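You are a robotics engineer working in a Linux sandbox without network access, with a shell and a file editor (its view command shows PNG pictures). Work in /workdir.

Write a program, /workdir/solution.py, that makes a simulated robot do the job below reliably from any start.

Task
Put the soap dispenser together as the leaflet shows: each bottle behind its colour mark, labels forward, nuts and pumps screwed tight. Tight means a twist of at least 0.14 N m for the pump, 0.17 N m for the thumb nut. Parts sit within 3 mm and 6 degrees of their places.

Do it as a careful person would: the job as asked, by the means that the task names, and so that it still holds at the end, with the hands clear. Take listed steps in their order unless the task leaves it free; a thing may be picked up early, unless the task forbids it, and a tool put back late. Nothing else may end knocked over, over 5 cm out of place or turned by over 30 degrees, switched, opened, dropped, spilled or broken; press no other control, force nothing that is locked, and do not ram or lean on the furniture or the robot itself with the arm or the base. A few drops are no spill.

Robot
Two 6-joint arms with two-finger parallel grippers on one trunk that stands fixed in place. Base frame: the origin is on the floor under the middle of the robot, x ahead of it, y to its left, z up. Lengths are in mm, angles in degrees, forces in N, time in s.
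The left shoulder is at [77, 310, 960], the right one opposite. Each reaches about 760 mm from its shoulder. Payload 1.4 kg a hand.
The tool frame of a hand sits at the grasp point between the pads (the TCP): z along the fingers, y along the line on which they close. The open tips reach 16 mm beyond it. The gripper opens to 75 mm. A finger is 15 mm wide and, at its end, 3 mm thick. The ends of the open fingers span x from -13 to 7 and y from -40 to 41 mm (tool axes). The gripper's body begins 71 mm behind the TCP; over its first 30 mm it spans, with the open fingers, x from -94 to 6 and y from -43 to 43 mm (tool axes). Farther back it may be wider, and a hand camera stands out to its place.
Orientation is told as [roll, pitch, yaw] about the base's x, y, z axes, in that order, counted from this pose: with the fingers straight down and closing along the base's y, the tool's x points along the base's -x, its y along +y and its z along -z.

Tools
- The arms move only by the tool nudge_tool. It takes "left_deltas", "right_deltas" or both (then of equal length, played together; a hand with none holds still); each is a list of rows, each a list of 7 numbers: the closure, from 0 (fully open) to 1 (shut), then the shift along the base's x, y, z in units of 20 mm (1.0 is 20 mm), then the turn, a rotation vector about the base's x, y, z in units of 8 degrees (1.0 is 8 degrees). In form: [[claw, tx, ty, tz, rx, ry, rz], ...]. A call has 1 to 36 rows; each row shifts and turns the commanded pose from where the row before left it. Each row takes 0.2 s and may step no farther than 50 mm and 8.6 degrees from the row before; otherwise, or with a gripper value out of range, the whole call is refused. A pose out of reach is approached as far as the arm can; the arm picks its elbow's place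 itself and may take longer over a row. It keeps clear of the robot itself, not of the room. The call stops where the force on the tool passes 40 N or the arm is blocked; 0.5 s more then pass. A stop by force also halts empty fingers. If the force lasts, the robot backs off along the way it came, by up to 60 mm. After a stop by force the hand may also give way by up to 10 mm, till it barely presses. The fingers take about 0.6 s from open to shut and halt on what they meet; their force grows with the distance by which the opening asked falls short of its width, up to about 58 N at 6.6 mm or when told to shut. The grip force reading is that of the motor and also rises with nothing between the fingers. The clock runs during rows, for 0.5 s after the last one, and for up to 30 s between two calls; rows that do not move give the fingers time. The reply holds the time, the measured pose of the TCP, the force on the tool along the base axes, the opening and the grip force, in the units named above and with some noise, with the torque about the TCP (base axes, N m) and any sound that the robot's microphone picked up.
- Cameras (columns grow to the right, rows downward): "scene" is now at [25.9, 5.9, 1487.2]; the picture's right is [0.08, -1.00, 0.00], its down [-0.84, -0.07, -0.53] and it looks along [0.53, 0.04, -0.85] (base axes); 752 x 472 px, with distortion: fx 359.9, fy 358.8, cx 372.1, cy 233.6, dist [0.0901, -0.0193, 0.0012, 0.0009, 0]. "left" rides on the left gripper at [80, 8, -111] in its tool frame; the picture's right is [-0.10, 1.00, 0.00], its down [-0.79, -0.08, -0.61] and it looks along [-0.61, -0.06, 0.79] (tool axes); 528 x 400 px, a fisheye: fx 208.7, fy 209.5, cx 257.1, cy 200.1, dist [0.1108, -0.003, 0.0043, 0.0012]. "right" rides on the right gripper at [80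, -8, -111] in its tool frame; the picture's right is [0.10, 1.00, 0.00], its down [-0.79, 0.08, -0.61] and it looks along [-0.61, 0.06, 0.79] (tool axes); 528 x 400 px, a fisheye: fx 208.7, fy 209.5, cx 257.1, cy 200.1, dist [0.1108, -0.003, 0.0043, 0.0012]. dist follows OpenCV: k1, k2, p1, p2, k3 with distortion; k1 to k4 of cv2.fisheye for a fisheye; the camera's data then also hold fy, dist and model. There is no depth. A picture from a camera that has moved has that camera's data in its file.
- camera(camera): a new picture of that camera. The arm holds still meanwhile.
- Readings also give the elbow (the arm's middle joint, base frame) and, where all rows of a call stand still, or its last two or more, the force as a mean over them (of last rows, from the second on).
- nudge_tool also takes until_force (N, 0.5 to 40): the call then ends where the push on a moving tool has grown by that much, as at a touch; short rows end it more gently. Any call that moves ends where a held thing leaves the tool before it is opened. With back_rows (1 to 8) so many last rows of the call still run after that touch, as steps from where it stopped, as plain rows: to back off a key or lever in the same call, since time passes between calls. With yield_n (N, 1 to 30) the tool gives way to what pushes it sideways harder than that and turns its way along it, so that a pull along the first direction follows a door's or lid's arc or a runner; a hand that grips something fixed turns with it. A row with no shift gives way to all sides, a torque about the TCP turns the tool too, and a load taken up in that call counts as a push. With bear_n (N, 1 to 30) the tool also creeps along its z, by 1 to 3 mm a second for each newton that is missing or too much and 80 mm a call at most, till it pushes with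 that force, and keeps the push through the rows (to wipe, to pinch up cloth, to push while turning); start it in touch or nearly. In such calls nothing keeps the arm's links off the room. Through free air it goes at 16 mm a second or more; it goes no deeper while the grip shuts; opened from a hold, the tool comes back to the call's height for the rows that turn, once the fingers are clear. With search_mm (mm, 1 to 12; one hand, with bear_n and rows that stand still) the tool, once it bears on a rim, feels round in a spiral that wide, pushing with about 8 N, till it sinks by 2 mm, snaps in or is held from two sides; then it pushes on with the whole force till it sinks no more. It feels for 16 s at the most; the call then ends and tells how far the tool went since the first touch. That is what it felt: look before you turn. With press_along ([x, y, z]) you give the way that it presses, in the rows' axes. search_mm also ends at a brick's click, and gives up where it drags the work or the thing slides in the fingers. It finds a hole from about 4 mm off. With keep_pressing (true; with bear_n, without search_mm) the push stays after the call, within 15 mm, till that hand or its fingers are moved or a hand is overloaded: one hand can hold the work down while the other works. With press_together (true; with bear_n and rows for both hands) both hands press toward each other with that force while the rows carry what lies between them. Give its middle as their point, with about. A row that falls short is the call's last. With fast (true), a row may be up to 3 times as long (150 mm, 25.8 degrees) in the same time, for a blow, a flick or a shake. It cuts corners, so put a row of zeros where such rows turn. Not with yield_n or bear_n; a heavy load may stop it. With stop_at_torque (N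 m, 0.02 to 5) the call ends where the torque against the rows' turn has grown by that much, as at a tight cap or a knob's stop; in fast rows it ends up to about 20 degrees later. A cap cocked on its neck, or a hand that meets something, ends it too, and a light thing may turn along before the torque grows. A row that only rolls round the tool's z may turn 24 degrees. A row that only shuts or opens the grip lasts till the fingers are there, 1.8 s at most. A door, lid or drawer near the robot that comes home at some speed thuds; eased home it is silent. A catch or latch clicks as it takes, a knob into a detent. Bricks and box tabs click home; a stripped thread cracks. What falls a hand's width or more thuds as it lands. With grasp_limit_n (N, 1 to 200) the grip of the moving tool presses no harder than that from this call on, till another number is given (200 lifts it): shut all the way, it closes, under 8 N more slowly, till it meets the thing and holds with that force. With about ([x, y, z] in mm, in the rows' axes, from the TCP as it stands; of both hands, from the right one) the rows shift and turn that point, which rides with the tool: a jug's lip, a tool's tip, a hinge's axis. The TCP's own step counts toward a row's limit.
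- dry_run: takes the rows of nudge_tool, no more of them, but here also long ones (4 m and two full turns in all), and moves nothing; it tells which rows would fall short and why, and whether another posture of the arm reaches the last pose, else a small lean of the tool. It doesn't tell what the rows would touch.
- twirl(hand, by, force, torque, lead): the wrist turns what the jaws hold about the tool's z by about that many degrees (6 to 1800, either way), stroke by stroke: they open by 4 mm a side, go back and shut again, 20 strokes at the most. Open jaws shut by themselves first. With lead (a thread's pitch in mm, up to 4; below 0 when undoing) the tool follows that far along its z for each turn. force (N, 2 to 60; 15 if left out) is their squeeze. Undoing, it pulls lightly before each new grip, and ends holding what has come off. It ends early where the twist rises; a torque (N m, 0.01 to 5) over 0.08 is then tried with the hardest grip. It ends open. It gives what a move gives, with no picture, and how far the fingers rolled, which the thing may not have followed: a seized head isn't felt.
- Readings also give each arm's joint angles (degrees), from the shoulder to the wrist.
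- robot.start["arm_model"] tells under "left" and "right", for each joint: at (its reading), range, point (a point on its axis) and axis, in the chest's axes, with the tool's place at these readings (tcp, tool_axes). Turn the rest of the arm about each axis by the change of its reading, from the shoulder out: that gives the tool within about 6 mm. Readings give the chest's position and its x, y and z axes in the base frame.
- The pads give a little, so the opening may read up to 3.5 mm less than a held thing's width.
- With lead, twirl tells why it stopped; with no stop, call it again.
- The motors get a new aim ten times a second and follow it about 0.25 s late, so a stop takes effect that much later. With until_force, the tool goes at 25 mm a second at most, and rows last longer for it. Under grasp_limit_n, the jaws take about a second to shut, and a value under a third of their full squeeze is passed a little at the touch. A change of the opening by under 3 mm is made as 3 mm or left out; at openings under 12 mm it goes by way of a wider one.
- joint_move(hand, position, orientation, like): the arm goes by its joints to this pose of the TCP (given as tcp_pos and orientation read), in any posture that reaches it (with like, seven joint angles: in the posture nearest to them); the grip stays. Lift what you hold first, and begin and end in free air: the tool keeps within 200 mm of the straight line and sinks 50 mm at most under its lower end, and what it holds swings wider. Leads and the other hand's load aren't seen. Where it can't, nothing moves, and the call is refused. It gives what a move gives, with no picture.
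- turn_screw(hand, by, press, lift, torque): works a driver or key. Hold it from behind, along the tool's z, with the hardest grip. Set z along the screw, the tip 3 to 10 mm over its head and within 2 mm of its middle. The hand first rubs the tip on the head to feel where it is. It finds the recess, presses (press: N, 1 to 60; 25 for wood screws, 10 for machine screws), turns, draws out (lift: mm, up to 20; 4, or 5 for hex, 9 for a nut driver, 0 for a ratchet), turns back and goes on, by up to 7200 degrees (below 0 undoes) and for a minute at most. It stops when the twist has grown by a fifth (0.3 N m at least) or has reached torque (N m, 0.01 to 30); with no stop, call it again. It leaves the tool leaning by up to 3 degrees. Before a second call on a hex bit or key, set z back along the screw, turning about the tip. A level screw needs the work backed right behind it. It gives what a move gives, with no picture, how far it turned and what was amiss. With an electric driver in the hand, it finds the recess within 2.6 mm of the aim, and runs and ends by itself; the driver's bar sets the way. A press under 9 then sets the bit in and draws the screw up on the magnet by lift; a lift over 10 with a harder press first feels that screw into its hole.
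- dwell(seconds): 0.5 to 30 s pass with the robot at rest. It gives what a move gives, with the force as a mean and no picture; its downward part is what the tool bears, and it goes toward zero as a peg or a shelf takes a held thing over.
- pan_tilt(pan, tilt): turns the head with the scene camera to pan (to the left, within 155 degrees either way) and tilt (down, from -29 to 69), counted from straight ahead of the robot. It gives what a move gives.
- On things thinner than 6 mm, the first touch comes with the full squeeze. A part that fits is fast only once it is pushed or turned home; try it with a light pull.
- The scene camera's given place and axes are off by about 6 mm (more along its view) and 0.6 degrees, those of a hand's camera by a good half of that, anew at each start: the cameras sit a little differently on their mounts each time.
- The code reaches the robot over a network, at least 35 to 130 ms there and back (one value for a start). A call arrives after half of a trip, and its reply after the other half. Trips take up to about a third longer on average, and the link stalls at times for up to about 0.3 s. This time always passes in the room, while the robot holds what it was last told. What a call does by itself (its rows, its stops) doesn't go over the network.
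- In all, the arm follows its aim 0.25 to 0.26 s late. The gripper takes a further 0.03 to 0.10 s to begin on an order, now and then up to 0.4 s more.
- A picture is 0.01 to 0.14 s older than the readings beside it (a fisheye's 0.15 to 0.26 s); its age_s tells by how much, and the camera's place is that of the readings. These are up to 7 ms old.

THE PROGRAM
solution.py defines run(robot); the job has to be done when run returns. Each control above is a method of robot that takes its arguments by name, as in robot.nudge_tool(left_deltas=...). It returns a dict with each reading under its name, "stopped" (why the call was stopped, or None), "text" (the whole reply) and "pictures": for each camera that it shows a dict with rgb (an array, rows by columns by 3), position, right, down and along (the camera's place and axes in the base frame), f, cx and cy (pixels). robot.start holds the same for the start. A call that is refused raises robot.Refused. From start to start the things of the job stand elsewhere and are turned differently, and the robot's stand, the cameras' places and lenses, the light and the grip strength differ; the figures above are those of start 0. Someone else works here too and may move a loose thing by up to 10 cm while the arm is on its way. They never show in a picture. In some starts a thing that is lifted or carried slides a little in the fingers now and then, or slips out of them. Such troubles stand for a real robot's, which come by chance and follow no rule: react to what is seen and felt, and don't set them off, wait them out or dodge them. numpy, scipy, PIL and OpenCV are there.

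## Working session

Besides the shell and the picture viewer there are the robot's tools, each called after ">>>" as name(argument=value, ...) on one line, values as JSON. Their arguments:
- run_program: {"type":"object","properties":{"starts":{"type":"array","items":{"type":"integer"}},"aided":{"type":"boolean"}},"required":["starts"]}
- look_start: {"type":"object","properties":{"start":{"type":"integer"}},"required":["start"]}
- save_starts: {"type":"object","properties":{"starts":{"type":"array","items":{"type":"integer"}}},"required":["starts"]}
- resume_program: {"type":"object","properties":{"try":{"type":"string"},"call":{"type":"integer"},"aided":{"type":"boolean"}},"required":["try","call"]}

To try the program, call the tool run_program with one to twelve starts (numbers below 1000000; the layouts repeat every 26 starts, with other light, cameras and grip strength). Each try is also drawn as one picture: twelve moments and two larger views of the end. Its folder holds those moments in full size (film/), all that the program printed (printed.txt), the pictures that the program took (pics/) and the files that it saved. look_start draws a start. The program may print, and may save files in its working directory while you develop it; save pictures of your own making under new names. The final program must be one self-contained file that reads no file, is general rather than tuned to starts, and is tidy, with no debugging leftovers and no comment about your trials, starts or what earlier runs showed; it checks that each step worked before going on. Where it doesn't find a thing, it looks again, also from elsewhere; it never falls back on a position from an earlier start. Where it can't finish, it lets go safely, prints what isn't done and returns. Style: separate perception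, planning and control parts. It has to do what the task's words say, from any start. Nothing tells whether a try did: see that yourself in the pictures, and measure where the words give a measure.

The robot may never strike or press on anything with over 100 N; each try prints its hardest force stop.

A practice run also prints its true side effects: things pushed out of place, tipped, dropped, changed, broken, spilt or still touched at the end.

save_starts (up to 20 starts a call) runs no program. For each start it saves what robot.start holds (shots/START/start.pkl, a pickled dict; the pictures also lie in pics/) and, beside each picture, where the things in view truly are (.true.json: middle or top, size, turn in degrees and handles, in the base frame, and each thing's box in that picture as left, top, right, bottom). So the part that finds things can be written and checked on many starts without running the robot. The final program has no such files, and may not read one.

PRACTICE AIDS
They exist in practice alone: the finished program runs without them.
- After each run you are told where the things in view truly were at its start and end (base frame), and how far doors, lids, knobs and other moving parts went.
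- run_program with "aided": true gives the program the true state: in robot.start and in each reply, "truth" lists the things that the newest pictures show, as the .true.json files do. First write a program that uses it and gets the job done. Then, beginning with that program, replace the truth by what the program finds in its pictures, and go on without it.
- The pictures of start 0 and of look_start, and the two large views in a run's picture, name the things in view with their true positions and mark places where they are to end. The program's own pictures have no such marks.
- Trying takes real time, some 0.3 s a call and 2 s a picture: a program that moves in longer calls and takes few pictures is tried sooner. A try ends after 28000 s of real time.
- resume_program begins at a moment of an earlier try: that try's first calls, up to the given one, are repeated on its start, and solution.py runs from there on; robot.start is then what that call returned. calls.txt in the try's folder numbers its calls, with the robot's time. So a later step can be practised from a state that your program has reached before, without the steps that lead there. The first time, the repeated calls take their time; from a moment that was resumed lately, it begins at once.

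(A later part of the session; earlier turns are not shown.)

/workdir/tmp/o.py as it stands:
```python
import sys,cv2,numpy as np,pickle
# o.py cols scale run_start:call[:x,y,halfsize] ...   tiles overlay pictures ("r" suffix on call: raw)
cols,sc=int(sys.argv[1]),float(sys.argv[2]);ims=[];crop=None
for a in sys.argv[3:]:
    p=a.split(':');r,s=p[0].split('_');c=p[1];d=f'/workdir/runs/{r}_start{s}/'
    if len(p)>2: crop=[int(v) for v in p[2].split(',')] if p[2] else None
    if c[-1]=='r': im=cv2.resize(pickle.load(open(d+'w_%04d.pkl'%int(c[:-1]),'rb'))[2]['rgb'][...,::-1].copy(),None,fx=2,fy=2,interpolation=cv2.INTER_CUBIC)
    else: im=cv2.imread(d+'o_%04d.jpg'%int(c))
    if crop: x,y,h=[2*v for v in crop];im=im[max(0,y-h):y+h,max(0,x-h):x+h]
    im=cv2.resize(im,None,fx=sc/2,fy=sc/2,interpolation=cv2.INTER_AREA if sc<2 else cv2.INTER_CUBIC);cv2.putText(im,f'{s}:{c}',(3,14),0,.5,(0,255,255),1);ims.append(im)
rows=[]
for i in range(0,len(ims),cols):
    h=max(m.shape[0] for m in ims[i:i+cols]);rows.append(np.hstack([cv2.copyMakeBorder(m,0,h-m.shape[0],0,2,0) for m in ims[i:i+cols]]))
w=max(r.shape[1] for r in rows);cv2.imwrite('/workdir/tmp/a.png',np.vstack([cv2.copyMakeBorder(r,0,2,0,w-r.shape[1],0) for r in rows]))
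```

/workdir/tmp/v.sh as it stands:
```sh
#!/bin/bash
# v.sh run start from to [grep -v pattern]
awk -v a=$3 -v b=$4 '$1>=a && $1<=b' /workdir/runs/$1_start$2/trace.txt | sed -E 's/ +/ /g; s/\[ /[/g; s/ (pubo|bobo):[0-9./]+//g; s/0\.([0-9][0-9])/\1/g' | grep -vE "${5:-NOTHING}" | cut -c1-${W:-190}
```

>>> run_program(starts=[114,115,116,117,118,119,120,121,122,123,124,125], aided=true)

```text
start 114: the program ran to its end; ended at 2277 s after 962 calls; force stops 0; side effects: none; picture: runs/043_start114/film.png
truly, at the start (base frame, mm): dispenser holder middle [424.0, 174.0, 798.0], turned 28.0 degrees; shampoo refill bottle middle [553.0, 381.0, 806.0], turned -92.0 degrees; conditioner refill bottle middle [511.0, 492.0, 806.0], turned -92.0 degrees; body wash refill bottle middle [448.0, 384.0, 806.0], turned -92.0 degrees; lock plate middle [395.0, -109.0, 763.0], turned 6.0 degrees; drip pan middle [358.0, 536.0, 757.0], turned 166.0 degrees; pump middle [539.0, -90.0, 813.0], turned -84.0 degrees; pump middle [546.0, -159.0, 813.0], turned -84.0 degrees; pump middle [553.0, -229.0, 813.0], turned -84.0 degrees; thumb nut middle [379.0, -219.0, 756.0], turned 140.0 degrees; thumb nut middle [471.0, -224.0, 756.0], turned -15.0 degrees; note block middle [308.0, 635.0, 780.0], turned -86.0 degrees; bottle board middle [450.0, 439.0, 744.0], turned -92.0 degrees; steel cup middle [308.0, 730.0, 777.0], turned -90.0 degrees; green caddy middle [485.0, 680.0, 772.0], turned -90.0 degrees; pump board middle [437.0, -170.0, 780.0], turned -84.0 degrees
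truly, at the end (base frame, mm): dispenser holder middle [355.0, 83.0, 798.0], turned 76.0 degrees; shampoo refill bottle middle [320.0, 34.0, 809.0], turned 74.0 degrees; conditioner refill bottle middle [333.0, 88.0, 809.0], turned 74.0 degrees; body wash refill bottle middle [347.0, 143.0, 809.0], turned 74.0 degrees; lock plate middle [333.0, 89.0, 845.0], turned 76.0 degrees; drip pan middle [387.0, 76.0, 760.0], turned -104.0 degrees; pump middle [339.0, 87.0, 842.0], turned 72.0 degrees; pump middle [352.0, 141.0, 842.0], turned 73.0 degrees; pump middle [325.0, 32.0, 842.0], turned 75.0 degrees; thumb nut middle [359.0, 193.0, 854.0], turned -169.0 degrees; thumb nut middle [307.0, -17.0, 854.0], turned -145.0 degrees; note block middle [308.0, 635.0, 780.0], turned -86.0 degrees; steel cup middle [308.0, 730.0, 777.0], turned -90.0 degrees; bottle board middle [450.0, 439.0, 744.0], turned -92.0 degrees; green caddy middle [485.0, 680.0, 772.0], turned -90.0 degrees
Could not put the lock plate on: a pose is out of the right arm's reach.
Could not put the lock plate on: a pose is out of the right arm's reach.
The dispenser is put together.

start 115: the program ran to its end; ended at 2669 s after 1109 calls; force stops 0; side effects: none; picture: runs/043_start115/film.png
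truly, at the start (base frame, mm): dispenser holder middle [484.0, 7.0, 798.0], turned -76.0 degrees; shampoo refill bottle middle [509.0, 284.0, 806.0], turned -88.0 degrees; conditioner refill bottle middle [460.0, 392.0, 806.0], turned -88.0 degrees; body wash refill bottle middle [422.0, 272.0, 806.0], turned 117.0 degrees; lock plate middle [363.0, -198.0, 763.0], turned -4.0 degrees; drip pan middle [310.0, 246.0, 757.0], turned 125.0 degrees; pump middle [508.0, -203.0, 813.0], turned -94.0 degrees; pump middle [504.0, -273.0, 813.0], turned -94.0 degrees; pump middle [499.0, -343.0, 813.0], turned -94.0 degrees; thumb nut middle [291.0, -303.0, 756.0], turned -94.0 degrees; thumb nut middle [371.0, -309.0, 756.0], turned -94.0 degrees; note block middle [258.0, 535.0, 780.0], turned -86.0 degrees; bottle board middle [402.0, 335.0, 744.0], turned -88.0 degrees; green caddy middle [435.0, 580.0, 772.0], turned -90.0 degrees; steel cup middle [258.0, 630.0, 777.0], turned -90.0 degrees; pump board middle [394.0, -265.0, 780.0], turned -94.0 degrees
truly, at the end (base frame, mm): dispenser holder middle [305.0, 28.0, 798.0], turned -89.0 degrees; shampoo refill bottle middle [325.0, 84.0, 809.0], turned -90.0 degrees; conditioner refill bottle middle [327.0, 28.0, 809.0], turned -90.0 degrees; body wash refill bottle middle [328.0, -28.0, 809.0], turned -87.0 degrees; lock plate middle [326.0, 28.0, 845.0], turned 91.0 degrees; drip pan middle [276.0, 26.0, 763.0], turned 91.0 degrees; pump middle [320.0, 84.0, 842.0], turned -85.0 degrees; pump middle [321.0, 28.0, 842.0], turned -89.0 degrees; pump middle [323.0, -28.0, 843.0], turned -85.0 degrees; thumb nut middle [329.0, -80.0, 854.0], turned -145.0 degrees; thumb nut middle [324.0, 136.0, 854.0], turned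 -62.0 degrees; note block middle [258.0, 535.0, 780.0], turned -86.0 degrees; steel cup middle [258.0, 630.0, 777.0], turned -90.0 degrees; green caddy middle [435.0, 580.0, 772.0], turned -90.0 degrees; bottle board middle [402.0, 335.0, 744.0], turned -88.0 degrees; pump board middle [395.0, -266.0, 780.0], turned -94.0 degrees
Could not screw the third pump on: the third pump would not go over the neck.
Could not put the drip pan in: it does not lie in its rim.
Could not put the drip pan in: it does not lie in its rim.
Could not put the drip pan in: it does not lie in its rim.
Could not put the drip pan in: it does not lie in its rim.
Could not put the drip pan in: it does not lie in its rim.
Could not put the drip pan in: it does not lie in its rim.
Could not put the drip pan in: it does not lie in its rim.
Could not put the drip pan in: it does not lie in its rim.
Not done: put the drip pan in; check the dispenser

start 116: the program ran to its end; ended at 2090 s after 940 calls; force stops 0; side effects: none; picture: runs/043_start116/film.png
truly, at the start (base frame, mm): dispenser holder middle [410.0, 159.0, 798.0], turned -172.0 degrees; shampoo refill bottle middle [485.0, 311.0, 806.0], turned -64.0 degrees; conditioner refill bottle middle [448.0, 441.0, 806.0], turned -91.0 degrees; body wash refill bottle middle [387.0, 331.0, 806.0], turned -91.0 degrees; lock plate middle [340.0, -114.0, 763.0], turned 5.0 degrees; drip pan middle [325.0, 458.0, 757.0], turned -38.0 degrees; pump middle [485.0, -97.0, 813.0], turned -85.0 degrees; pump middle [490.0, -167.0, 813.0], turned -85.0 degrees; pump middle [496.0, -237.0, 813.0], turned -85.0 degrees; thumb nut middle [305.0, -231.0, 756.0], turned 72.0 degrees; thumb nut middle [401.0, -221.0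, 756.0], turned 79.0 degrees; note block middle [258.0, 585.0, 780.0], turned -86.0 degrees; pump board middle [381.0, -176.0, 780.0], turned -85.0 degrees; bottle board middle [388.0, 386.0, 744.0], turned -91.0 degrees; steel cup middle [258.0, 680.0, 777.0], turned -90.0 degrees; green caddy middle [435.0, 630.0, 772.0], turned -90.0 degrees
truly, at the end (base frame, mm): dispenser holder middle [357.0, 110.0, 798.0], turned -170.0 degrees; shampoo refill bottle middle [416.0, 98.0, 809.0], turned -172.0 degrees; conditioner refill bottle middle [361.0, 89.0, 809.0], turned -172.0 degrees; body wash refill bottle middle [305.0, 79.0, 809.0], turned -172.0 degrees; lock plate middle [360.0, 88.0, 845.0], turned 10.0 degrees; drip pan middle [352.0, 144.0, 760.0], turned 9.0 degrees; pump middle [305.0, 85.0, 842.0], turned -172.0 degrees; pump middle [415.0, 103.0, 842.0], turned -168.0 degrees; pump middle [360.0, 94.0, 842.0], turned -170.0 degrees; thumb nut middle [254.0, 71.0, 854.0], turned 38.0 degrees; thumb nut middle [467.0, 107.0, 854.0], turned 137.0 degrees; note block middle [258.0, 585.0, 780.0], turned -86.0 degrees; steel cup middle [258.0, 680.0, 777.0], turned -90.0 degrees; green caddy middle [435.0, 630.0, 772.0], turned -90.0 degrees; bottle board middle [388.0, 386.0, 744.0], turned -91.0 degrees
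The dispenser is put together.

start 117: the program ran to its end; ended at 2144 s after 911 calls; force stops 0; side effects: none; picture: runs/043_start117/film.png
truly, at the start (base frame, mm): dispenser holder middle [343.0, 135.0, 798.0], turned -28.0 degrees; shampoo refill bottle middle [484.0, 363.0, 806.0], turned -144.0 degrees; conditioner refill bottle middle [449.0, 453.0, 806.0], turned -89.0 degrees; body wash refill bottle middle [391.0, 342.0, 806.0], turned -89.0 degrees; lock plate middle [364.0, -80.0, 763.0], turned 2.0 degrees; drip pan middle [320.0, 417.0, 757.0], turned -85.0 degrees; pump middle [509.0, -70.0, 813.0], turned -88.0 degrees; pump middle [511.0, -140.0, 813.0], turned -88.0 degrees; pump middle [514.0, -210.0, 813.0], turned -88.0 degrees; thumb nut middle [336.0, -174.0, 756.0], turned 60.0 degrees; thumb nut middle [383.0, -189.0, 756.0], turned -88.0 degrees; bottle board middle [390.0, 397.0, 744.0], turned -89.0 degrees; pump board middle [402.0, -143.0, 780.0], turned -88.0 degrees
truly, at the end (base frame, mm): dispenser holder middle [346.0, 88.0, 798.0], turned -22.0 degrees; shampoo refill bottle middle [302.0, 130.0, 809.0], turned -24.0 degrees; conditioner refill bottle middle [354.0, 109.0, 809.0], turned -24.0 degrees; body wash refill bottle middle [406.0, 87.0, 809.0], turned -24.0 degrees; lock plate middle [354.0, 108.0, 845.0], turned -22.0 degrees; drip pan middle [334.0, 57.0, 760.0], turned -22.0 degrees; pump middle [301.0, 125.0, 842.0], turned -20.0 degrees; pump middle [404.0, 82.0, 842.0], turned -22.0 degrees; pump middle [353.0, 103.0, 842.0], turned -18.0 degrees; thumb nut middle [254.0, 149.0, 854.0], turned 59.0 degrees; thumb nut middle [454.0, 68.0, 854.0], turned -103.0 degrees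; note block middle [258.0, 585.0, 780.0], turned -86.0 degrees; steel cup middle [258.0, 680.0, 777.0], turned -90.0 degrees; green caddy middle [435.0, 630.0, 772.0], turned -90.0 degrees; bottle board middle [390.0, 397.0, 744.0], turned -89.0 degrees
Could not put the white bottle in: the left arm was stopped: stopped in row 5 (left hand): the held thing left the tool; the commanded pose is now the measured one.
The dispenser is put together.

start 118: the program ran to its end; ended at 1857 s after 825 calls; force stops 0; side effects: none; picture: runs/043_start118/film.png
truly, at the start (base frame, mm): dispenser holder middle [433.0, 111.0, 798.0], turned 10.0 degrees; shampoo refill bottle middle [552.0, 378.0, 806.0], turned -63.0 degrees; conditioner refill bottle middle [523.0, 492.0, 806.0], turned -90.0 degrees; body wash refill bottle middle [451.0, 392.0, 806.0], turned -105.0 degrees; lock plate middle [414.0, -83.0, 763.0], turned 5.0 degrees; drip pan middle [353.0, 438.0, 757.0], turned -90.0 degrees; pump middle [558.0, -66.0, 813.0], turned -85.0 degrees; pump middle [564.0, -136.0, 813.0], turned -85.0 degrees; pump middle [570.0, -205.0, 813.0], turned -85.0 degrees; thumb nut middle [394.0, -208.0, 756.0], turned 85.0 degrees; thumb nut middle [439.0, -191.0, 756.0], turned -85.0 degrees; note block middle [308.0, 635.0, 780.0], turned -86.0 degrees; bottle board middle [463.0, 437.0, 744.0], turned -90.0 degrees; steel cup middle [308.0, 730.0, 777.0], turned -90.0 degrees; green caddy middle [485.0, 680.0, 772.0], turned -90.0 degrees
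truly, at the end (base frame, mm): dispenser holder middle [373.0, 100.0, 798.0], turned 94.0 degrees; shampoo refill bottle middle [355.0, 43.0, 809.0], turned 92.0 degrees; conditioner refill bottle middle [351.0, 99.0, 809.0], turned 92.0 degrees; body wash refill bottle middle [347.0, 155.0, 809.0], turned 92.0 degrees; lock plate middle [351.0, 99.0, 845.0], turned 94.0 degrees; drip pan middle [406.0, 102.0, 760.0], turned 94.0 degrees; pump middle [360.0, 43.0, 842.0], turned 93.0 degrees; pump middle [352.0, 155.0, 842.0], turned 94.0 degrees; pump middle [356.0, 99.0, 842.0], turned 92.0 degrees; thumb nut middle [343.0, 207.0, 854.0], turned 115.0 degrees; thumb nut middle [358.0, -9.0, 854.0], turned -5.0 degrees; note block middle [308.0, 635.0, 780.0], turned -86.0 degrees; steel cup middle [308.0, 730.0, 777.0], turned -90.0 degrees; green caddy middle [485.0, 680.0, 772.0], turned -90.0 degrees; bottle board middle [463.0, 437.0, 744.0], turned -90.0 degrees
The dispenser is put together.

start 119: the program ran to its end; ended at 2187 s after 913 calls; force stops 0; side effects: none; picture: runs/043_start119/film.png
truly, at the start (base frame, mm): dispenser holder middle [358.0, 189.0, 798.0], turned 169.0 degrees; shampoo refill bottle middle [486.0, 369.0, 806.0], turned -98.0 degrees; conditioner refill bottle middle [455.0, 445.0, 806.0], turned 163.0 degrees; body wash refill bottle middle [388.0, 366.0, 806.0], turned -68.0 degrees; lock plate middle [369.0, -68.0, 763.0], turned 3.0 degrees; drip pan middle [343.0, 526.0, 757.0], turned -167.0 degrees; pump middle [514.0, -56.0, 813.0], turned -87.0 degrees; pump middle [517.0, -126.0, 813.0], turned -87.0 degrees; pump middle [520.0, -196.0, 813.0], turned -87.0 degrees; thumb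 nut middle [332.0, -177.0, 756.0], turned -41.0 degrees; thumb nut middle [390.0, -177.0, 756.0], turned -87.0 degrees; note block middle [258.0, 635.0, 780.0], turned -86.0 degrees; pump board middle [408.0, -131.0, 780.0], turned -87.0 degrees; bottle board middle [390.0, 438.0, 744.0], turned -98.0 degrees; steel cup middle [258.0, 730.0, 777.0], turned -90.0 degrees; green caddy middle [435.0, 680.0, 772.0], turned -90.0 degrees
truly, at the end (base frame, mm): dispenser holder middle [348.0, 149.0, 798.0], turned 170.0 degrees; shampoo refill bottle middle [400.0, 118.0, 809.0], turned 169.0 degrees; conditioner refill bottle middle [344.0, 127.0, 809.0], turned 169.0 degrees; body wash refill bottle middle [289.0, 137.0, 809.0], turned 169.0 degrees; lock plate middle [345.0, 127.0, 845.0], turned -9.0 degrees; drip pan middle [354.0, 182.0, 760.0], turned 171.0 degrees; pump middle [290.0, 142.0, 842.0], turned 170.0 degrees; pump middle [401.0, 124.0, 842.0], turned 172.0 degrees; pump middle [345.0, 133.0, 842.0], turned 171.0 degrees; thumb nut middle [451.0, 109.0, 854.0], turned -58.0 degrees; thumb nut middle [238.0, 146.0, 854.0], turned -99.0 degrees; note block middle [258.0, 635.0, 780.0], turned -86.0 degrees; steel cup middle [258.0, 730.0, 777.0], turned -90.0 degrees; bottle board middle [390.0, 438.0, 744.0], turned -98.0 degrees; green caddy middle [435.0, 680.0, 772.0], turned -90.0 degrees
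Could not put the lock plate on: the left arm was stopped: stopped in row 5 (left hand): the held thing left the tool; the commanded pose is now the measured one.
Could not screw the second nut on: the right arm was stopped: stopped in row 5 (right hand): the held thing left the tool; the commanded pose is now the measured one.
The dispenser is put together.

start 120: the program ran to its end; ended at 1967 s after 860 calls; force stops 0; side effects: none; picture: runs/043_start120/film.png
truly, at the start (base frame, mm): dispenser holder middle [365.0, 136.0, 798.0], turned 19.0 degrees; shampoo refill bottle middle [476.0, 377.0, 806.0], turned -93.0 degrees; conditioner refill bottle middle [437.0, 489.0, 806.0], turned -93.0 degrees; body wash refill bottle middle [371.0, 382.0, 806.0], turned -93.0 degrees; lock plate middle [374.0, -68.0, 763.0], turned 1.0 degrees; drip pan middle [318.0, 534.0, 757.0], turned 171.0 degrees; pump middle [519.0, -60.0, 813.0], turned -89.0 degrees; pump middle [521.0, -130.0, 813.0], turned -89.0 degrees; pump middle [522.0, -200.0, 813.0], turned -89.0 degrees; thumb nut middle [312.0, -180.0, 756.0], turned -89.0 degrees; thumb nut middle [428.0, -158.0, 756.0], turned 57.0 degrees; note block middle [258.0, 635.0, 780.0], turned -86.0 degrees; pump board middle [411.0, -132.0, 780.0], turned -89.0 degrees; bottle board middle [374.0, 437.0, 744.0], turned -93.0 degrees; steel cup middle [258.0, 730.0, 777.0], turned -90.0 degrees; green caddy middle [435.0, 680.0, 772.0], turned -90.0 degrees
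truly, at the end (base frame, mm): dispenser holder middle [341.0, 88.0, 798.0], turned 12.0 degrees; shampoo refill bottle middle [282.0, 98.0, 809.0], turned 11.0 degrees; conditioner refill bottle middle [336.0, 110.0, 809.0], turned 11.0 degrees; body wash refill bottle middle [391.0, 122.0, 809.0], turned 11.0 degrees; lock plate middle [336.0, 109.0, 845.0], turned 12.0 degrees; drip pan middle [348.0, 55.0, 760.0], turned -168.0 degrees; pump middle [338.0, 104.0, 842.0], turned 16.0 degrees; pump middle [392.0, 116.0, 842.0], turned 12.0 degrees; pump middle [283.0, 92.0, 842.0], turned 16.0 degrees; thumb nut middle [231.0, 86.0, 854.0], turned -70.0 degrees; thumb nut middle [442.0, 133.0, 854.0], turned 44.0 degrees; note block middle [258.0, 635.0, 780.0], turned -86.0 degrees; steel cup middle [258.0, 730.0, 777.0], turned -90.0 degrees; bottle board middle [374.0, 437.0, 744.0], turned -93.0 degrees; green caddy middle [435.0, 680.0, 772.0], turned -90.0 degrees
The dispenser is put together.

start 121: the program ran to its end; ended at 2180 s after 979 calls; force stops 0; side effects: none; picture: runs/043_start121/film.png
truly, at the start (base frame, mm): dispenser holder middle [485.0, 92.0, 798.0], turned -41.0 degrees; shampoo refill bottle middle [526.0, 293.0, 806.0], turned 116.0 degrees; conditioner refill bottle middle [497.0, 414.0, 806.0], turned -95.0 degrees; body wash refill bottle middle [428.0, 310.0, 806.0], turned -95.0 degrees; lock plate middle [420.0, -138.0, 763.0], turned 0.0 degrees; drip pan middle [344.0, 386.0, 757.0], turned 73.0 degrees; pump middle [566.0, -133.0, 813.0], turned -90.0 degrees; pump middle [566.0, -203.0, 813.0], turned -90.0 degrees; pump middle [566.0, -273.0, 813.0], turned -90.0 degrees; thumb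 nut middle [349.0, -255.0, 756.0], turned 32.0 degrees; thumb nut middle [421.0, -238.0, 756.0], turned -42.0 degrees; note block middle [308.0, 585.0, 780.0], turned -86.0 degrees; bottle board middle [433.0, 364.0, 744.0], turned -95.0 degrees; steel cup middle [308.0, 680.0, 777.0], turned -90.0 degrees; green caddy middle [485.0, 630.0, 772.0], turned -90.0 degrees; pump board middle [456.0, -203.0, 780.0], turned -90.0 degrees
truly, at the end (base frame, mm): dispenser holder middle [369.0, 86.0, 798.0], turned -71.0 degrees; shampoo refill bottle middle [371.0, 146.0, 809.0], turned -72.0 degrees; conditioner refill bottle middle [389.0, 94.0, 809.0], turned -72.0 degrees; body wash refill bottle middle [408.0, 41.0, 809.0], turned -72.0 degrees; lock plate middle [390.0, 93.0, 845.0], turned 109.0 degrees; drip pan middle [338.0, 74.0, 760.0], turned -70.0 degrees; pump middle [403.0, 39.0, 842.0], turned -74.0 degrees; pump middle [365.0, 145.0, 842.0], turned -71.0 degrees; pump middle [384.0, 92.0, 842.0], turned -70.0 degrees; thumb nut middle [425.0, -8.0, 854.0], turned 26.0 degrees; thumb nut middle [353.0, 195.0, 854.0], turned 85.0 degrees; note block middle [308.0, 585.0, 780.0], turned -86.0 degrees; steel cup middle [308.0, 680.0, 777.0], turned -90.0 degrees; green caddy middle [485.0, 630.0, 772.0], turned -90.0 degrees; bottle board middle [433.0, 364.0, 744.0], turned -95.0 degrees
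The dispenser is put together.

start 122: the program ran to its end; ended at 2015 s after 890 calls; force stops 0; side effects: none; picture: runs/043_start122/film.png
truly, at the start (base frame, mm): dispenser holder middle [471.0, 119.0, 798.0], turned -77.0 degrees; shampoo refill bottle middle [499.0, 357.0, 806.0], turned -82.0 degrees; conditioner refill bottle middle [454.0, 434.0, 806.0], turned 79.0 degrees; body wash refill bottle middle [395.0, 343.0, 806.0], turned -82.0 degrees; lock plate middle [376.0, -109.0, 763.0], turned 1.0 degrees; drip pan middle [291.0, 326.0, 757.0], turned 89.0 degrees; pump middle [521.0, -101.0, 813.0], turned -89.0 degrees; pump middle [523.0, -171.0, 813.0], turned -89.0 degrees; pump middle [525.0, -241.0, 813.0], turned -89.0 degrees; thumb nut middle [372.0, -214.0, 756.0], turned -154.0 degrees; thumb nut middle [435.0, -207.0, 756.0], turned 120.0 degrees; pump board middle [414.0, -173.0, 780.0], turned -89.0 degrees; bottle board middle [388.0, 397.0, 744.0], turned -82.0 degrees; leaflet middle [694.0, 170.0, 873.0], turned -89.0 degrees
truly, at the end (base frame, mm): dispenser holder middle [350.0, 85.0, 798.0], turned -78.0 degrees; shampoo refill bottle middle [360.0, 144.0, 809.0], turned -80.0 degrees; conditioner refill bottle middle [371.0, 89.0, 809.0], turned -80.0 degrees; body wash refill bottle middle [383.0, 35.0, 809.0], turned -80.0 degrees; lock plate middle [372.0, 90.0, 845.0], turned 102.0 degrees; drip pan middle [317.0, 77.0, 760.0], turned -78.0 degrees; pump middle [378.0, 33.0, 842.0], turned -70.0 degrees; pump middle [354.0, 143.0, 842.0], turned -79.0 degrees; pump middle [366.0, 88.0, 842.0], turned -71.0 degrees; thumb nut middle [349.0, 195.0, 854.0], turned -125.0 degrees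; thumb nut middle [394.0, -16.0, 854.0], turned 83.0 degrees; note block middle [258.0, 635.0, 780.0], turned -86.0 degrees; steel cup middle [258.0, 730.0, 777.0], turned -90.0 degrees; green caddy middle [435.0, 680.0, 772.0], turned -90.0 degrees; bottle board middle [388.0, 397.0, 744.0], turned -82.0 degrees
The dispenser is put together.

start 123: the program ran to its end; ended at 1934 s after 820 calls; force stops 0; side effects: none; picture: runs/043_start123/film.png
truly, at the start (base frame, mm): dispenser holder middle [370.0, 117.0, 798.0], turned -17.0 degrees; shampoo refill bottle middle [502.0, 428.0, 806.0], turned -85.0 degrees; conditioner refill bottle middle [433.0, 515.0, 806.0], turned -23.0 degrees; body wash refill bottle middle [398.0, 419.0, 806.0], turned -85.0 degrees; lock plate middle [354.0, -56.0, 763.0], turned 0.0 degrees; drip pan middle [306.0, 480.0, 757.0], turned 116.0 degrees; pump middle [500.0, -50.0, 813.0], turned -90.0 degrees; pump middle [500.0, -120.0, 813.0], turned -90.0 degrees; pump middle [501.0, -190.0, 813.0], turned -90.0 degrees; thumb nut middle [335.0, -162.0, 756.0], turned -72.0 degrees; thumb nut middle [396.0, -157.0, 756.0], turned -24.0 degrees; bottle board middle [393.0, 474.0, 744.0], turned -85.0 degrees; pump board middle [391.0, -121.0, 780.0], turned -90.0 degrees; leaflet middle [734.0, 165.0, 873.0], turned -107.0 degrees
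truly, at the end (base frame, mm): dispenser holder middle [351.0, 105.0, 798.0], turned -9.0 degrees; shampoo refill bottle middle [300.0, 136.0, 809.0], turned -11.0 degrees; conditioner refill bottle middle [355.0, 127.0, 809.0], turned -11.0 degrees; body wash refill bottle middle [410.0, 118.0, 809.0], turned -11.0 degrees; lock plate middle [355.0, 127.0, 845.0], turned -10.0 degrees; drip pan middle [347.0, 72.0, 760.0], turned 171.0 degrees; pump middle [299.0, 131.0, 842.0], turned -7.0 degrees; pump middle [354.0, 121.0, 842.0], turned -10.0 degrees; pump middle [409.0, 112.0, 842.0], turned -10.0 degrees; thumb nut middle [248.0, 145.0, 854.0], turned -160.0 degrees; thumb nut middle [461.0, 109.0, 854.0], turned -16.0 degrees; note block middle [258.0, 685.0, 780.0], turned -86.0 degrees; steel cup middle [258.0, 780.0, 777.0], turned -90.0 degrees; bottle board middle [393.0, 474.0, 744.0], turned -85.0 degrees; green caddy middle [435.0, 730.0, 772.0], turned -90.0 degrees
Could not screw the second nut on: the left arm was stopped: stopped in row 4 (left hand): the held thing left the tool; the commanded pose is now the measured one.
The dispenser is put together.

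start 124: the program ran to its end; ended at 2036 s after 876 calls; force stops 0; side effects: none; picture: runs/043_start124/film.png
truly, at the start (base frame, mm): dispenser holder middle [408.0, 138.0, 798.0], turned 20.0 degrees; shampoo refill bottle middle [552.0, 382.0, 806.0], turned -88.0 degrees; conditioner refill bottle middle [519.0, 504.0, 806.0], turned -124.0 degrees; body wash refill bottle middle [447.0, 378.0, 806.0], turned -88.0 degrees; lock plate middle [416.0, -95.0, 763.0], turned 1.0 degrees; drip pan middle [356.0, 339.0, 757.0], turned 105.0 degrees; pump middle [562.0, -88.0, 813.0], turned -89.0 degrees; pump middle [563.0, -158.0, 813.0], turned -89.0 degrees; pump middle [563.0, -228.0, 813.0], turned -89.0 degrees; thumb nut middle [354.0, -205.0, 756.0], turned -89.0 degrees; thumb nut middle [481.0, -223.0, 756.0], turned 145.0 degrees; note block middle [308.0, 635.0, 780.0], turned -86.0 degrees; bottle board middle [445.0, 433.0, 744.0], turned -88.0 degrees; steel cup middle [308.0, 730.0, 777.0], turned -90.0 degrees; green caddy middle [485.0, 680.0, 772.0], turned -90.0 degrees; pump board middle [453.0, -159.0, 780.0], turned -89.0 degrees
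truly, at the end (base frame, mm): dispenser holder middle [372.0, 83.0, 798.0], turned 86.0 degrees; shampoo refill bottle middle [346.0, 29.0, 809.0], turned 84.0 degrees; conditioner refill bottle middle [350.0, 85.0, 809.0], turned 84.0 degrees; body wash refill bottle middle [354.0, 141.0, 809.0], turned 84.0 degrees; lock plate middle [349.0, 84.0, 845.0], turned -94.0 degrees; drip pan middle [356.0, 339.0, 757.0], turned 105.0 degrees; pump middle [355.0, 84.0, 842.0], turned 83.0 degrees; pump middle [359.0, 140.0, 842.0], turned 85.0 degrees; pump middle [351.0, 28.0, 842.0], turned 83.0 degrees; thumb nut middle [358.0, 193.0, 854.0], turned -67.0 degrees; thumb nut middle [342.0, -23.0, 854.0], turned 158.0 degrees; note block middle [308.0, 635.0, 780.0], turned -86.0 degrees; steel cup middle [308.0, 730.0, 777.0], turned -90.0 degrees; bottle board middle [445.0, 433.0, 744.0], turned -88.0 degrees; green caddy middle [485.0, 680.0, 772.0], turned -90.0 degrees
Could not screw the first nut on: a pose is out of the right arm's reach.
Could not screw the first nut on: the left arm was stopped: stopped in row 15 (left hand): the held thing left the tool; the commanded pose is now the measured one.
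Could not put the drip pan in: no hand can get at the pan.
Could not put the drip pan in: no hand can get at the pan.
Could not put the drip pan in: no hand can get at the pan.
Could not put the drip pan in: no hand can get at the pan.
Could not put the drip pan in: no hand can get at the pan.
Could not put the drip pan in: no hand can get at the pan.
Could not put the drip pan in: no hand can get at the pan.
Could not put the drip pan in: no hand can get at the pan.
Not done: put the drip pan in; check the dispenser

start 125: the program ran to its end; ended at 2014 s after 849 calls; force stops 0; side effects: none; picture: runs/043_start125/film.png
truly, at the start (base frame, mm): dispenser holder middle [351.0, 127.0, 798.0], turned -22.0 degrees; shampoo refill bottle middle [435.0, 312.0, 806.0], turned -88.0 degrees; conditioner refill bottle middle [386.0, 420.0, 806.0], turned -88.0 degrees; body wash refill bottle middle [331.0, 308.0, 806.0], turned -88.0 degrees; lock plate middle [322.0, -110.0, 763.0], turned -3.0 degrees; drip pan middle [260.0, 436.0, 757.0], turned 39.0 degrees; pump middle [468.0, -114.0, 813.0], turned -93.0 degrees; pump middle [464.0, -184.0, 813.0], turned -93.0 degrees; pump middle [459.0, -254.0, 813.0], turned -93.0 degrees; thumb nut middle [252.0, -216.0, 756.0], turned -93.0 degrees; thumb nut middle [373.0, -240.0, 756.0], turned -106.0 degrees; pump board middle [354.0, -177.0, 780.0], turned -93.0 degrees; bottle board middle [328.0, 363.0, 744.0], turned -88.0 degrees; leaflet middle [669.0, 104.0, 873.0], turned -89.0 degrees
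truly, at the end (base frame, mm): dispenser holder middle [356.0, 92.0, 798.0], turned -22.0 degrees; shampoo refill bottle middle [313.0, 133.0, 809.0], turned -24.0 degrees; conditioner refill bottle middle [364.0, 112.0, 809.0], turned -24.0 degrees; body wash refill bottle middle [416.0, 91.0, 809.0], turned -24.0 degrees; lock plate middle [364.0, 112.0, 845.0], turned -23.0 degrees; drip pan middle [342.0, 61.0, 760.0], turned -22.0 degrees; pump middle [311.0, 128.0, 842.0], turned -21.0 degrees; pump middle [362.0, 107.0, 842.0], turned -22.0 degrees; pump middle [414.0, 86.0, 842.0], turned -21.0 degrees; thumb nut middle [265.0, 153.0, 854.0], turned -140.0 degrees; thumb nut middle [464.0, 71.0, 854.0], turned -76.0 degrees; note block middle [208.0, 585.0, 780.0], turned -86.0 degrees; steel cup middle [208.0, 680.0, 777.0], turned -90.0 degrees; green caddy middle [385.0, 630.0, 772.0], turned -90.0 degrees; bottle board middle [328.0, 363.0, 744.0], turned -88.0 degrees
The dispenser is put together.
```

```bash
cd /workdir && grep -n "== " runs/043_start115/trace.txt | tail -8 | cut -c1-200; grep -n "== " runs/043_start124/trace.txt | tail -4 | cut -c1-200; for s in 114 115 124; do echo $s; grep "TROUBLE" runs/043_start$s/trace.txt | cut -c1-160; done
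```

```text
410: 397   997 == screw the first pump on
555: 542  1299 == done screw the first pump on T(-55.7 17.0 102 y4 t0) err(2.1 0.1 0.4 y22 l0) | holder T(304.0 28.0 798 y-89 t0) err(10.4 -3.5 0.0 y1 l0)
556: 542  1299 == screw the second pump on
729: 721  1682 == done screw the second pump on T(0.3 17.0 102 y0 t0) err(-0.2 -0.4 0.3 y-0 l0) | holder T(304.0 28.0 798 y-89 t0) err(10.1 -3.3 0.0 y0 l0)
730: 721  1682 == screw the third pump on
974: 936  2159 == done screw the third pump on T(56.3 16.0 102 y1 t0) err(-0.1 0.6 0.2 y0 l0) | holder T(305.0 28.0 798 y-89 t0) err(8.5 -2.6 0.0 y1 l0)
975: 936  2159 == put the drip pan in
1191:1109  2669 == FAILED put the drip pan in T(1.5 -29.0 23 y-180 t6) err(-0.9 0.1 0.0 y0 l7) | holder T(305.0 28.0 798 y-89 t0) err(8.0 -3.1 0.0 y0 l0)
751: 725  1699 == screw the third pump on
884: 866  2000 == done screw the third pump on T(-56.3 17.1 102 y-3 t0) err(-0.1 -0.8 0.2 y-2 l0) | holder T(372.0 83.0 798 y86 t0) err(-7.3 0.8 0.0 y0 l0)
885: 866  2000 == put the drip pan in
954: 876  2014 == FAILED put the drip pan in T(254.3 33.8 17 y19 t0) err(-429.8 107.3 -14.9 y-15 l0) | holder T(372.0 83.0 798 y86 t0) err(-6.3 0.1 0.0 y0 l0)
114
 148   387 TROUBLE in feed a pose is out of the right arm's reach
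 188   482 TROUBLE in feed a pose is out of the right arm's reach
 190   486 TROUBLE in lift the right arm was stopped: stopped in row 3 (right hand): the arm was blocked; the commanded pose is now the measured one
115
 787  1835 TROUBLE in hook_on the third pump would not go over the neck
1000  2326 TROUBLE in fit_pan it does not lie in its rim
1018  2382 TROUBLE in fit_pan it does not lie in its rim
1036  2438 TROUBLE in fit_pan it does not lie in its rim
1057  2503 TROUBLE in fit_pan it does not lie in its rim
1074  2559 TROUBLE in fit_pan it does not lie in its rim
1078  2574 TROUBLE in fit_pan it does not lie in its rim
1079  2574 TROUBLE in fit_pan it does not lie in its rim
1105  2654 TROUBLE in fit_pan it does not lie in its rim
124
 162   410 TROUBLE in leave_on_thread a pose is out of the right arm's reach
 282   744 TROUBLE in _stroke the left arm was stopped: stopped in row 15 (left hand): the held thing left the tool; the commanded pose is now the measured one
 866  2000 TROUBLE in rearrange no hand can get at the pan
 870  2014 TROUBLE in rearrange no hand can get at the pan
 871  2014 TROUBLE in rearrange no hand can get at the pan
 872  2014 TROUBLE in rearrange no hand can get at the pan
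 873  2014 TROUBLE in rearrange no hand can get at the pan
 874  2014 TROUBLE in rearrange no hand can get at the pan
 875  2014 TROUBLE in rearrange no hand can get at the pan
 876  2014 TROUBLE in rearrange no hand can get at the pan
```

```bash
cd /workdir && W=190 tmp/v.sh 043 124 866 872 | head -30; grep -n "search pan" runs/043_start124/trace.txt; grep -o "^ *[0-9]* *[0-9]* *see . .*pan:[0-9./]*" runs/043_start124/trace.txt | sed 's/see \(.\).* \(!*pan:\)/\1 \2/' | awk '{printf "%s:%s:%s ",$1,$3,$4}' | cut -c1-1500; python3 tmp/o.py 2 1.0 043_124:4 043_124:870
```

```text
 866 2000 == done screw the third pump on T(-56.3 17.1 102 y-3 t0) err(-0.1 -0.8 0.2 y-2 l0) | holder T(372.0 83.0 798 y86 t0) err(-7.3 0.8 0.0 y0 l0)
 866 2000 == put the drip pan in
 866 2000 plan pan NONE 0s
 866 2000 plan pan NONE 1s
 866 2000 plan pan NONE 1s
 866 2000 TROUBLE in rearrange no hand can get at the pan
 866 2000 clear
 870 2014 see s holder:72/54/68 plate:64/44/62 pan:84/62/64 fipu:69/94/65 sepu:64/94/62 thpu:69/94/63 orbo:65/15/63 finu:79/1.00/77 senu:67/1.00/64
 870 2014 pan on None T(254.3 33.8 17 y19 t0) err(-430.2 106.8 -14.5 y-15 l0) 
 870 2014 see s holder:73/54/69 plate:64/44/62 pan:84/62/66 fipu:70/94/65 sepu:64/94/62 thpu:69/94/63 orbo:66/15/65 finu:77/1.00/75 senu:67/1.00/63
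 870 2014 pan on None T(254.3 33.8 17 y19 t0) err(-430.1 106.9 -14.6 y-15 l0) 
 870 2014 plan pan NONE 0s
 870 2014 plan pan NONE 1s
 870 2014 plan pan NONE 1s
 870 2014 TROUBLE in rearrange no hand can get at the pan
 870 2014 clear
 871 2014 see s holder:73/54/70 plate:64/44/63 pan:85/62/65 fipu:69/94/65 sepu:63/94/60 thpu:69/94/62 orbo:67/15/65 finu:79/1.00/77 senu:64/1.00/59
 871 2014 pan on None T(254.3 33.8 17 y19 t0) err(-430.0 107.1 -14.7 y-15 l0) 
 871 2014 see s holder:73/54/70 plate:64/44/63 pan:85/62/65 fipu:69/94/65 sepu:63/94/60 thpu:69/94/62 orbo:66/14/65 finu:78/1.00/76 senu:64/1.00/59
 871 2014 pan on None T(254.3 33.8 17 y19 t0) err(-430.0 107.1 -14.7 y-15 l0) 
 871 2014 plan pan NONE 0s
 871 2014 plan pan NONE 1s
 871 2014 plan pan NONE 1s
 871 2014 TROUBLE in rearrange no hand can get at the pan
 871 2014 clear
 872 2014 see s holder:73/54/70 plate:65/44/63 pan:84/62/47 fipu:69/94/63 sepu:65/94/62 thpu:69/94/63 orbo:67/14/66 finu:79/1.00/77 senu:67/1.00/64
 872 2014 pan on None T(254.3 33.8 17 y19 t0) err(-430.1 107.1 -14.8 y-15 l0) 
 872 2014 see s holder:73/54/70 plate:65/44/63 pan:85/62/67 fipu:69/94/63 sepu:65/94/63 thpu:69/94/63 orbo:67/13/66 finu:78/1.00/76 senu:67/1.00/64
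 872 2014 pan on None T(254.3 33.8 17 y19 t0) err(-430.1 107.1 -14.8 y-15 l0) 
 872 2014 plan pan NONE 0s
7:   4     9 search pan T(19.9 206.7 17 y85 t0) err(-272.9 -344.2 -8.5 y-15 l0)
4:s:pan:0.86/0.61/0.82 8:r:!pan:0.05/1.00/0.05 11:l:!pan:0.09/1.00/0.02 16:l:!pan:0.05/0.40/0.04 18:l:!pan:0.07/0.31/0.02 29:l:!pan:0.08/0.75/0.07 59:l:pan:0.60/0.32/0.28 72:l:pan:0.42/0.77/0.35 76:l:pan:0.78/0.27/0.68 78:l:pan:0.53/0.26/0.22 80:l:pan:0.50/0.36/0.39 84:l:!pan:0.31/0.56/0.04 99:l:!pan:0.28/0.44/0.05 103:l:pan:0.48/0.12/0.03 105:l:pan:0.40/0.11/0.08 107:l:pan:0.26/0.14/0.24 111:l:!pan:0.22/0.58/0.20 127:l:!pan:0.24/0.54/0.20 129:l:!pan:0.34/0.54/0.18 131:l:!pan:0.37/0.49/0.15 133:l:!pan:0.18/0.49/0.10 137:l:!pan:0.19/0.47/0.04 142:r:!pan:0.22/0.58/0.01 144:r:!pan:0.19/0.50/0.01 150:r:!pan:0.21/0.63/0.02 152:r:!pan:0.15/1.00/0.09 155:r:!pan:0.14/1.00/0.06 158:r:!pan:0.15/1.00/0.08 160:r:!pan:0.13/1.00/0.07 162:r:!pan:0.13/1.00/0.06 167:r:!pan:0.24/0.39/0.01 175:s:pan:0.86/0.61/0.79 175:s:pan:0.86/0.61/0.81 177:r:!pan:0.23/0.60/0.01 179:r:!pan:0.21/0.52/0.02 185:r:!pan:0.22/0.64/0.01 187:r:!pan:0.12/1.00/0.05 192:r:!pan:0.14/1.00/0.05 194:r:!pan:0.17/1.00/0.05 199:r:!pan:0.18/0.76/0.18 205:l:!pan:0.16/0.75/0.14 207:l:!pan:0.15/0.74/0.15 215:l:!pan:0.17/0.52/0.06 223:l:!pan:0.16/0.52/0.03 231:l:!pan:0.18/0.52/0.07 239:l:!pan:0.20/0.53/0.09 247:l:!pan:0.16/0.51/0.04 255:l:!pan:0.17/0.53/0.03 263:l:!pan:0.14/0.50/0.09 271:l:!pan:0.18/0.53/0.08 279:l:!pan:0.13/0.48/0.06 288:s:pan:0.86/0.61/0.79 288:s:pan:0.86/0.61/0.81 292:l:!pan:0.09/0.75/0.08 294:l:!pan:0.12/0.74/0.10 302:l:pan:0.07/0.28/0.01 305:l:!pan:0.17/0.31/0.06 308:l:!pan:0.17/0.31/0.08 314:l:!pan:0.19/0.38/
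```

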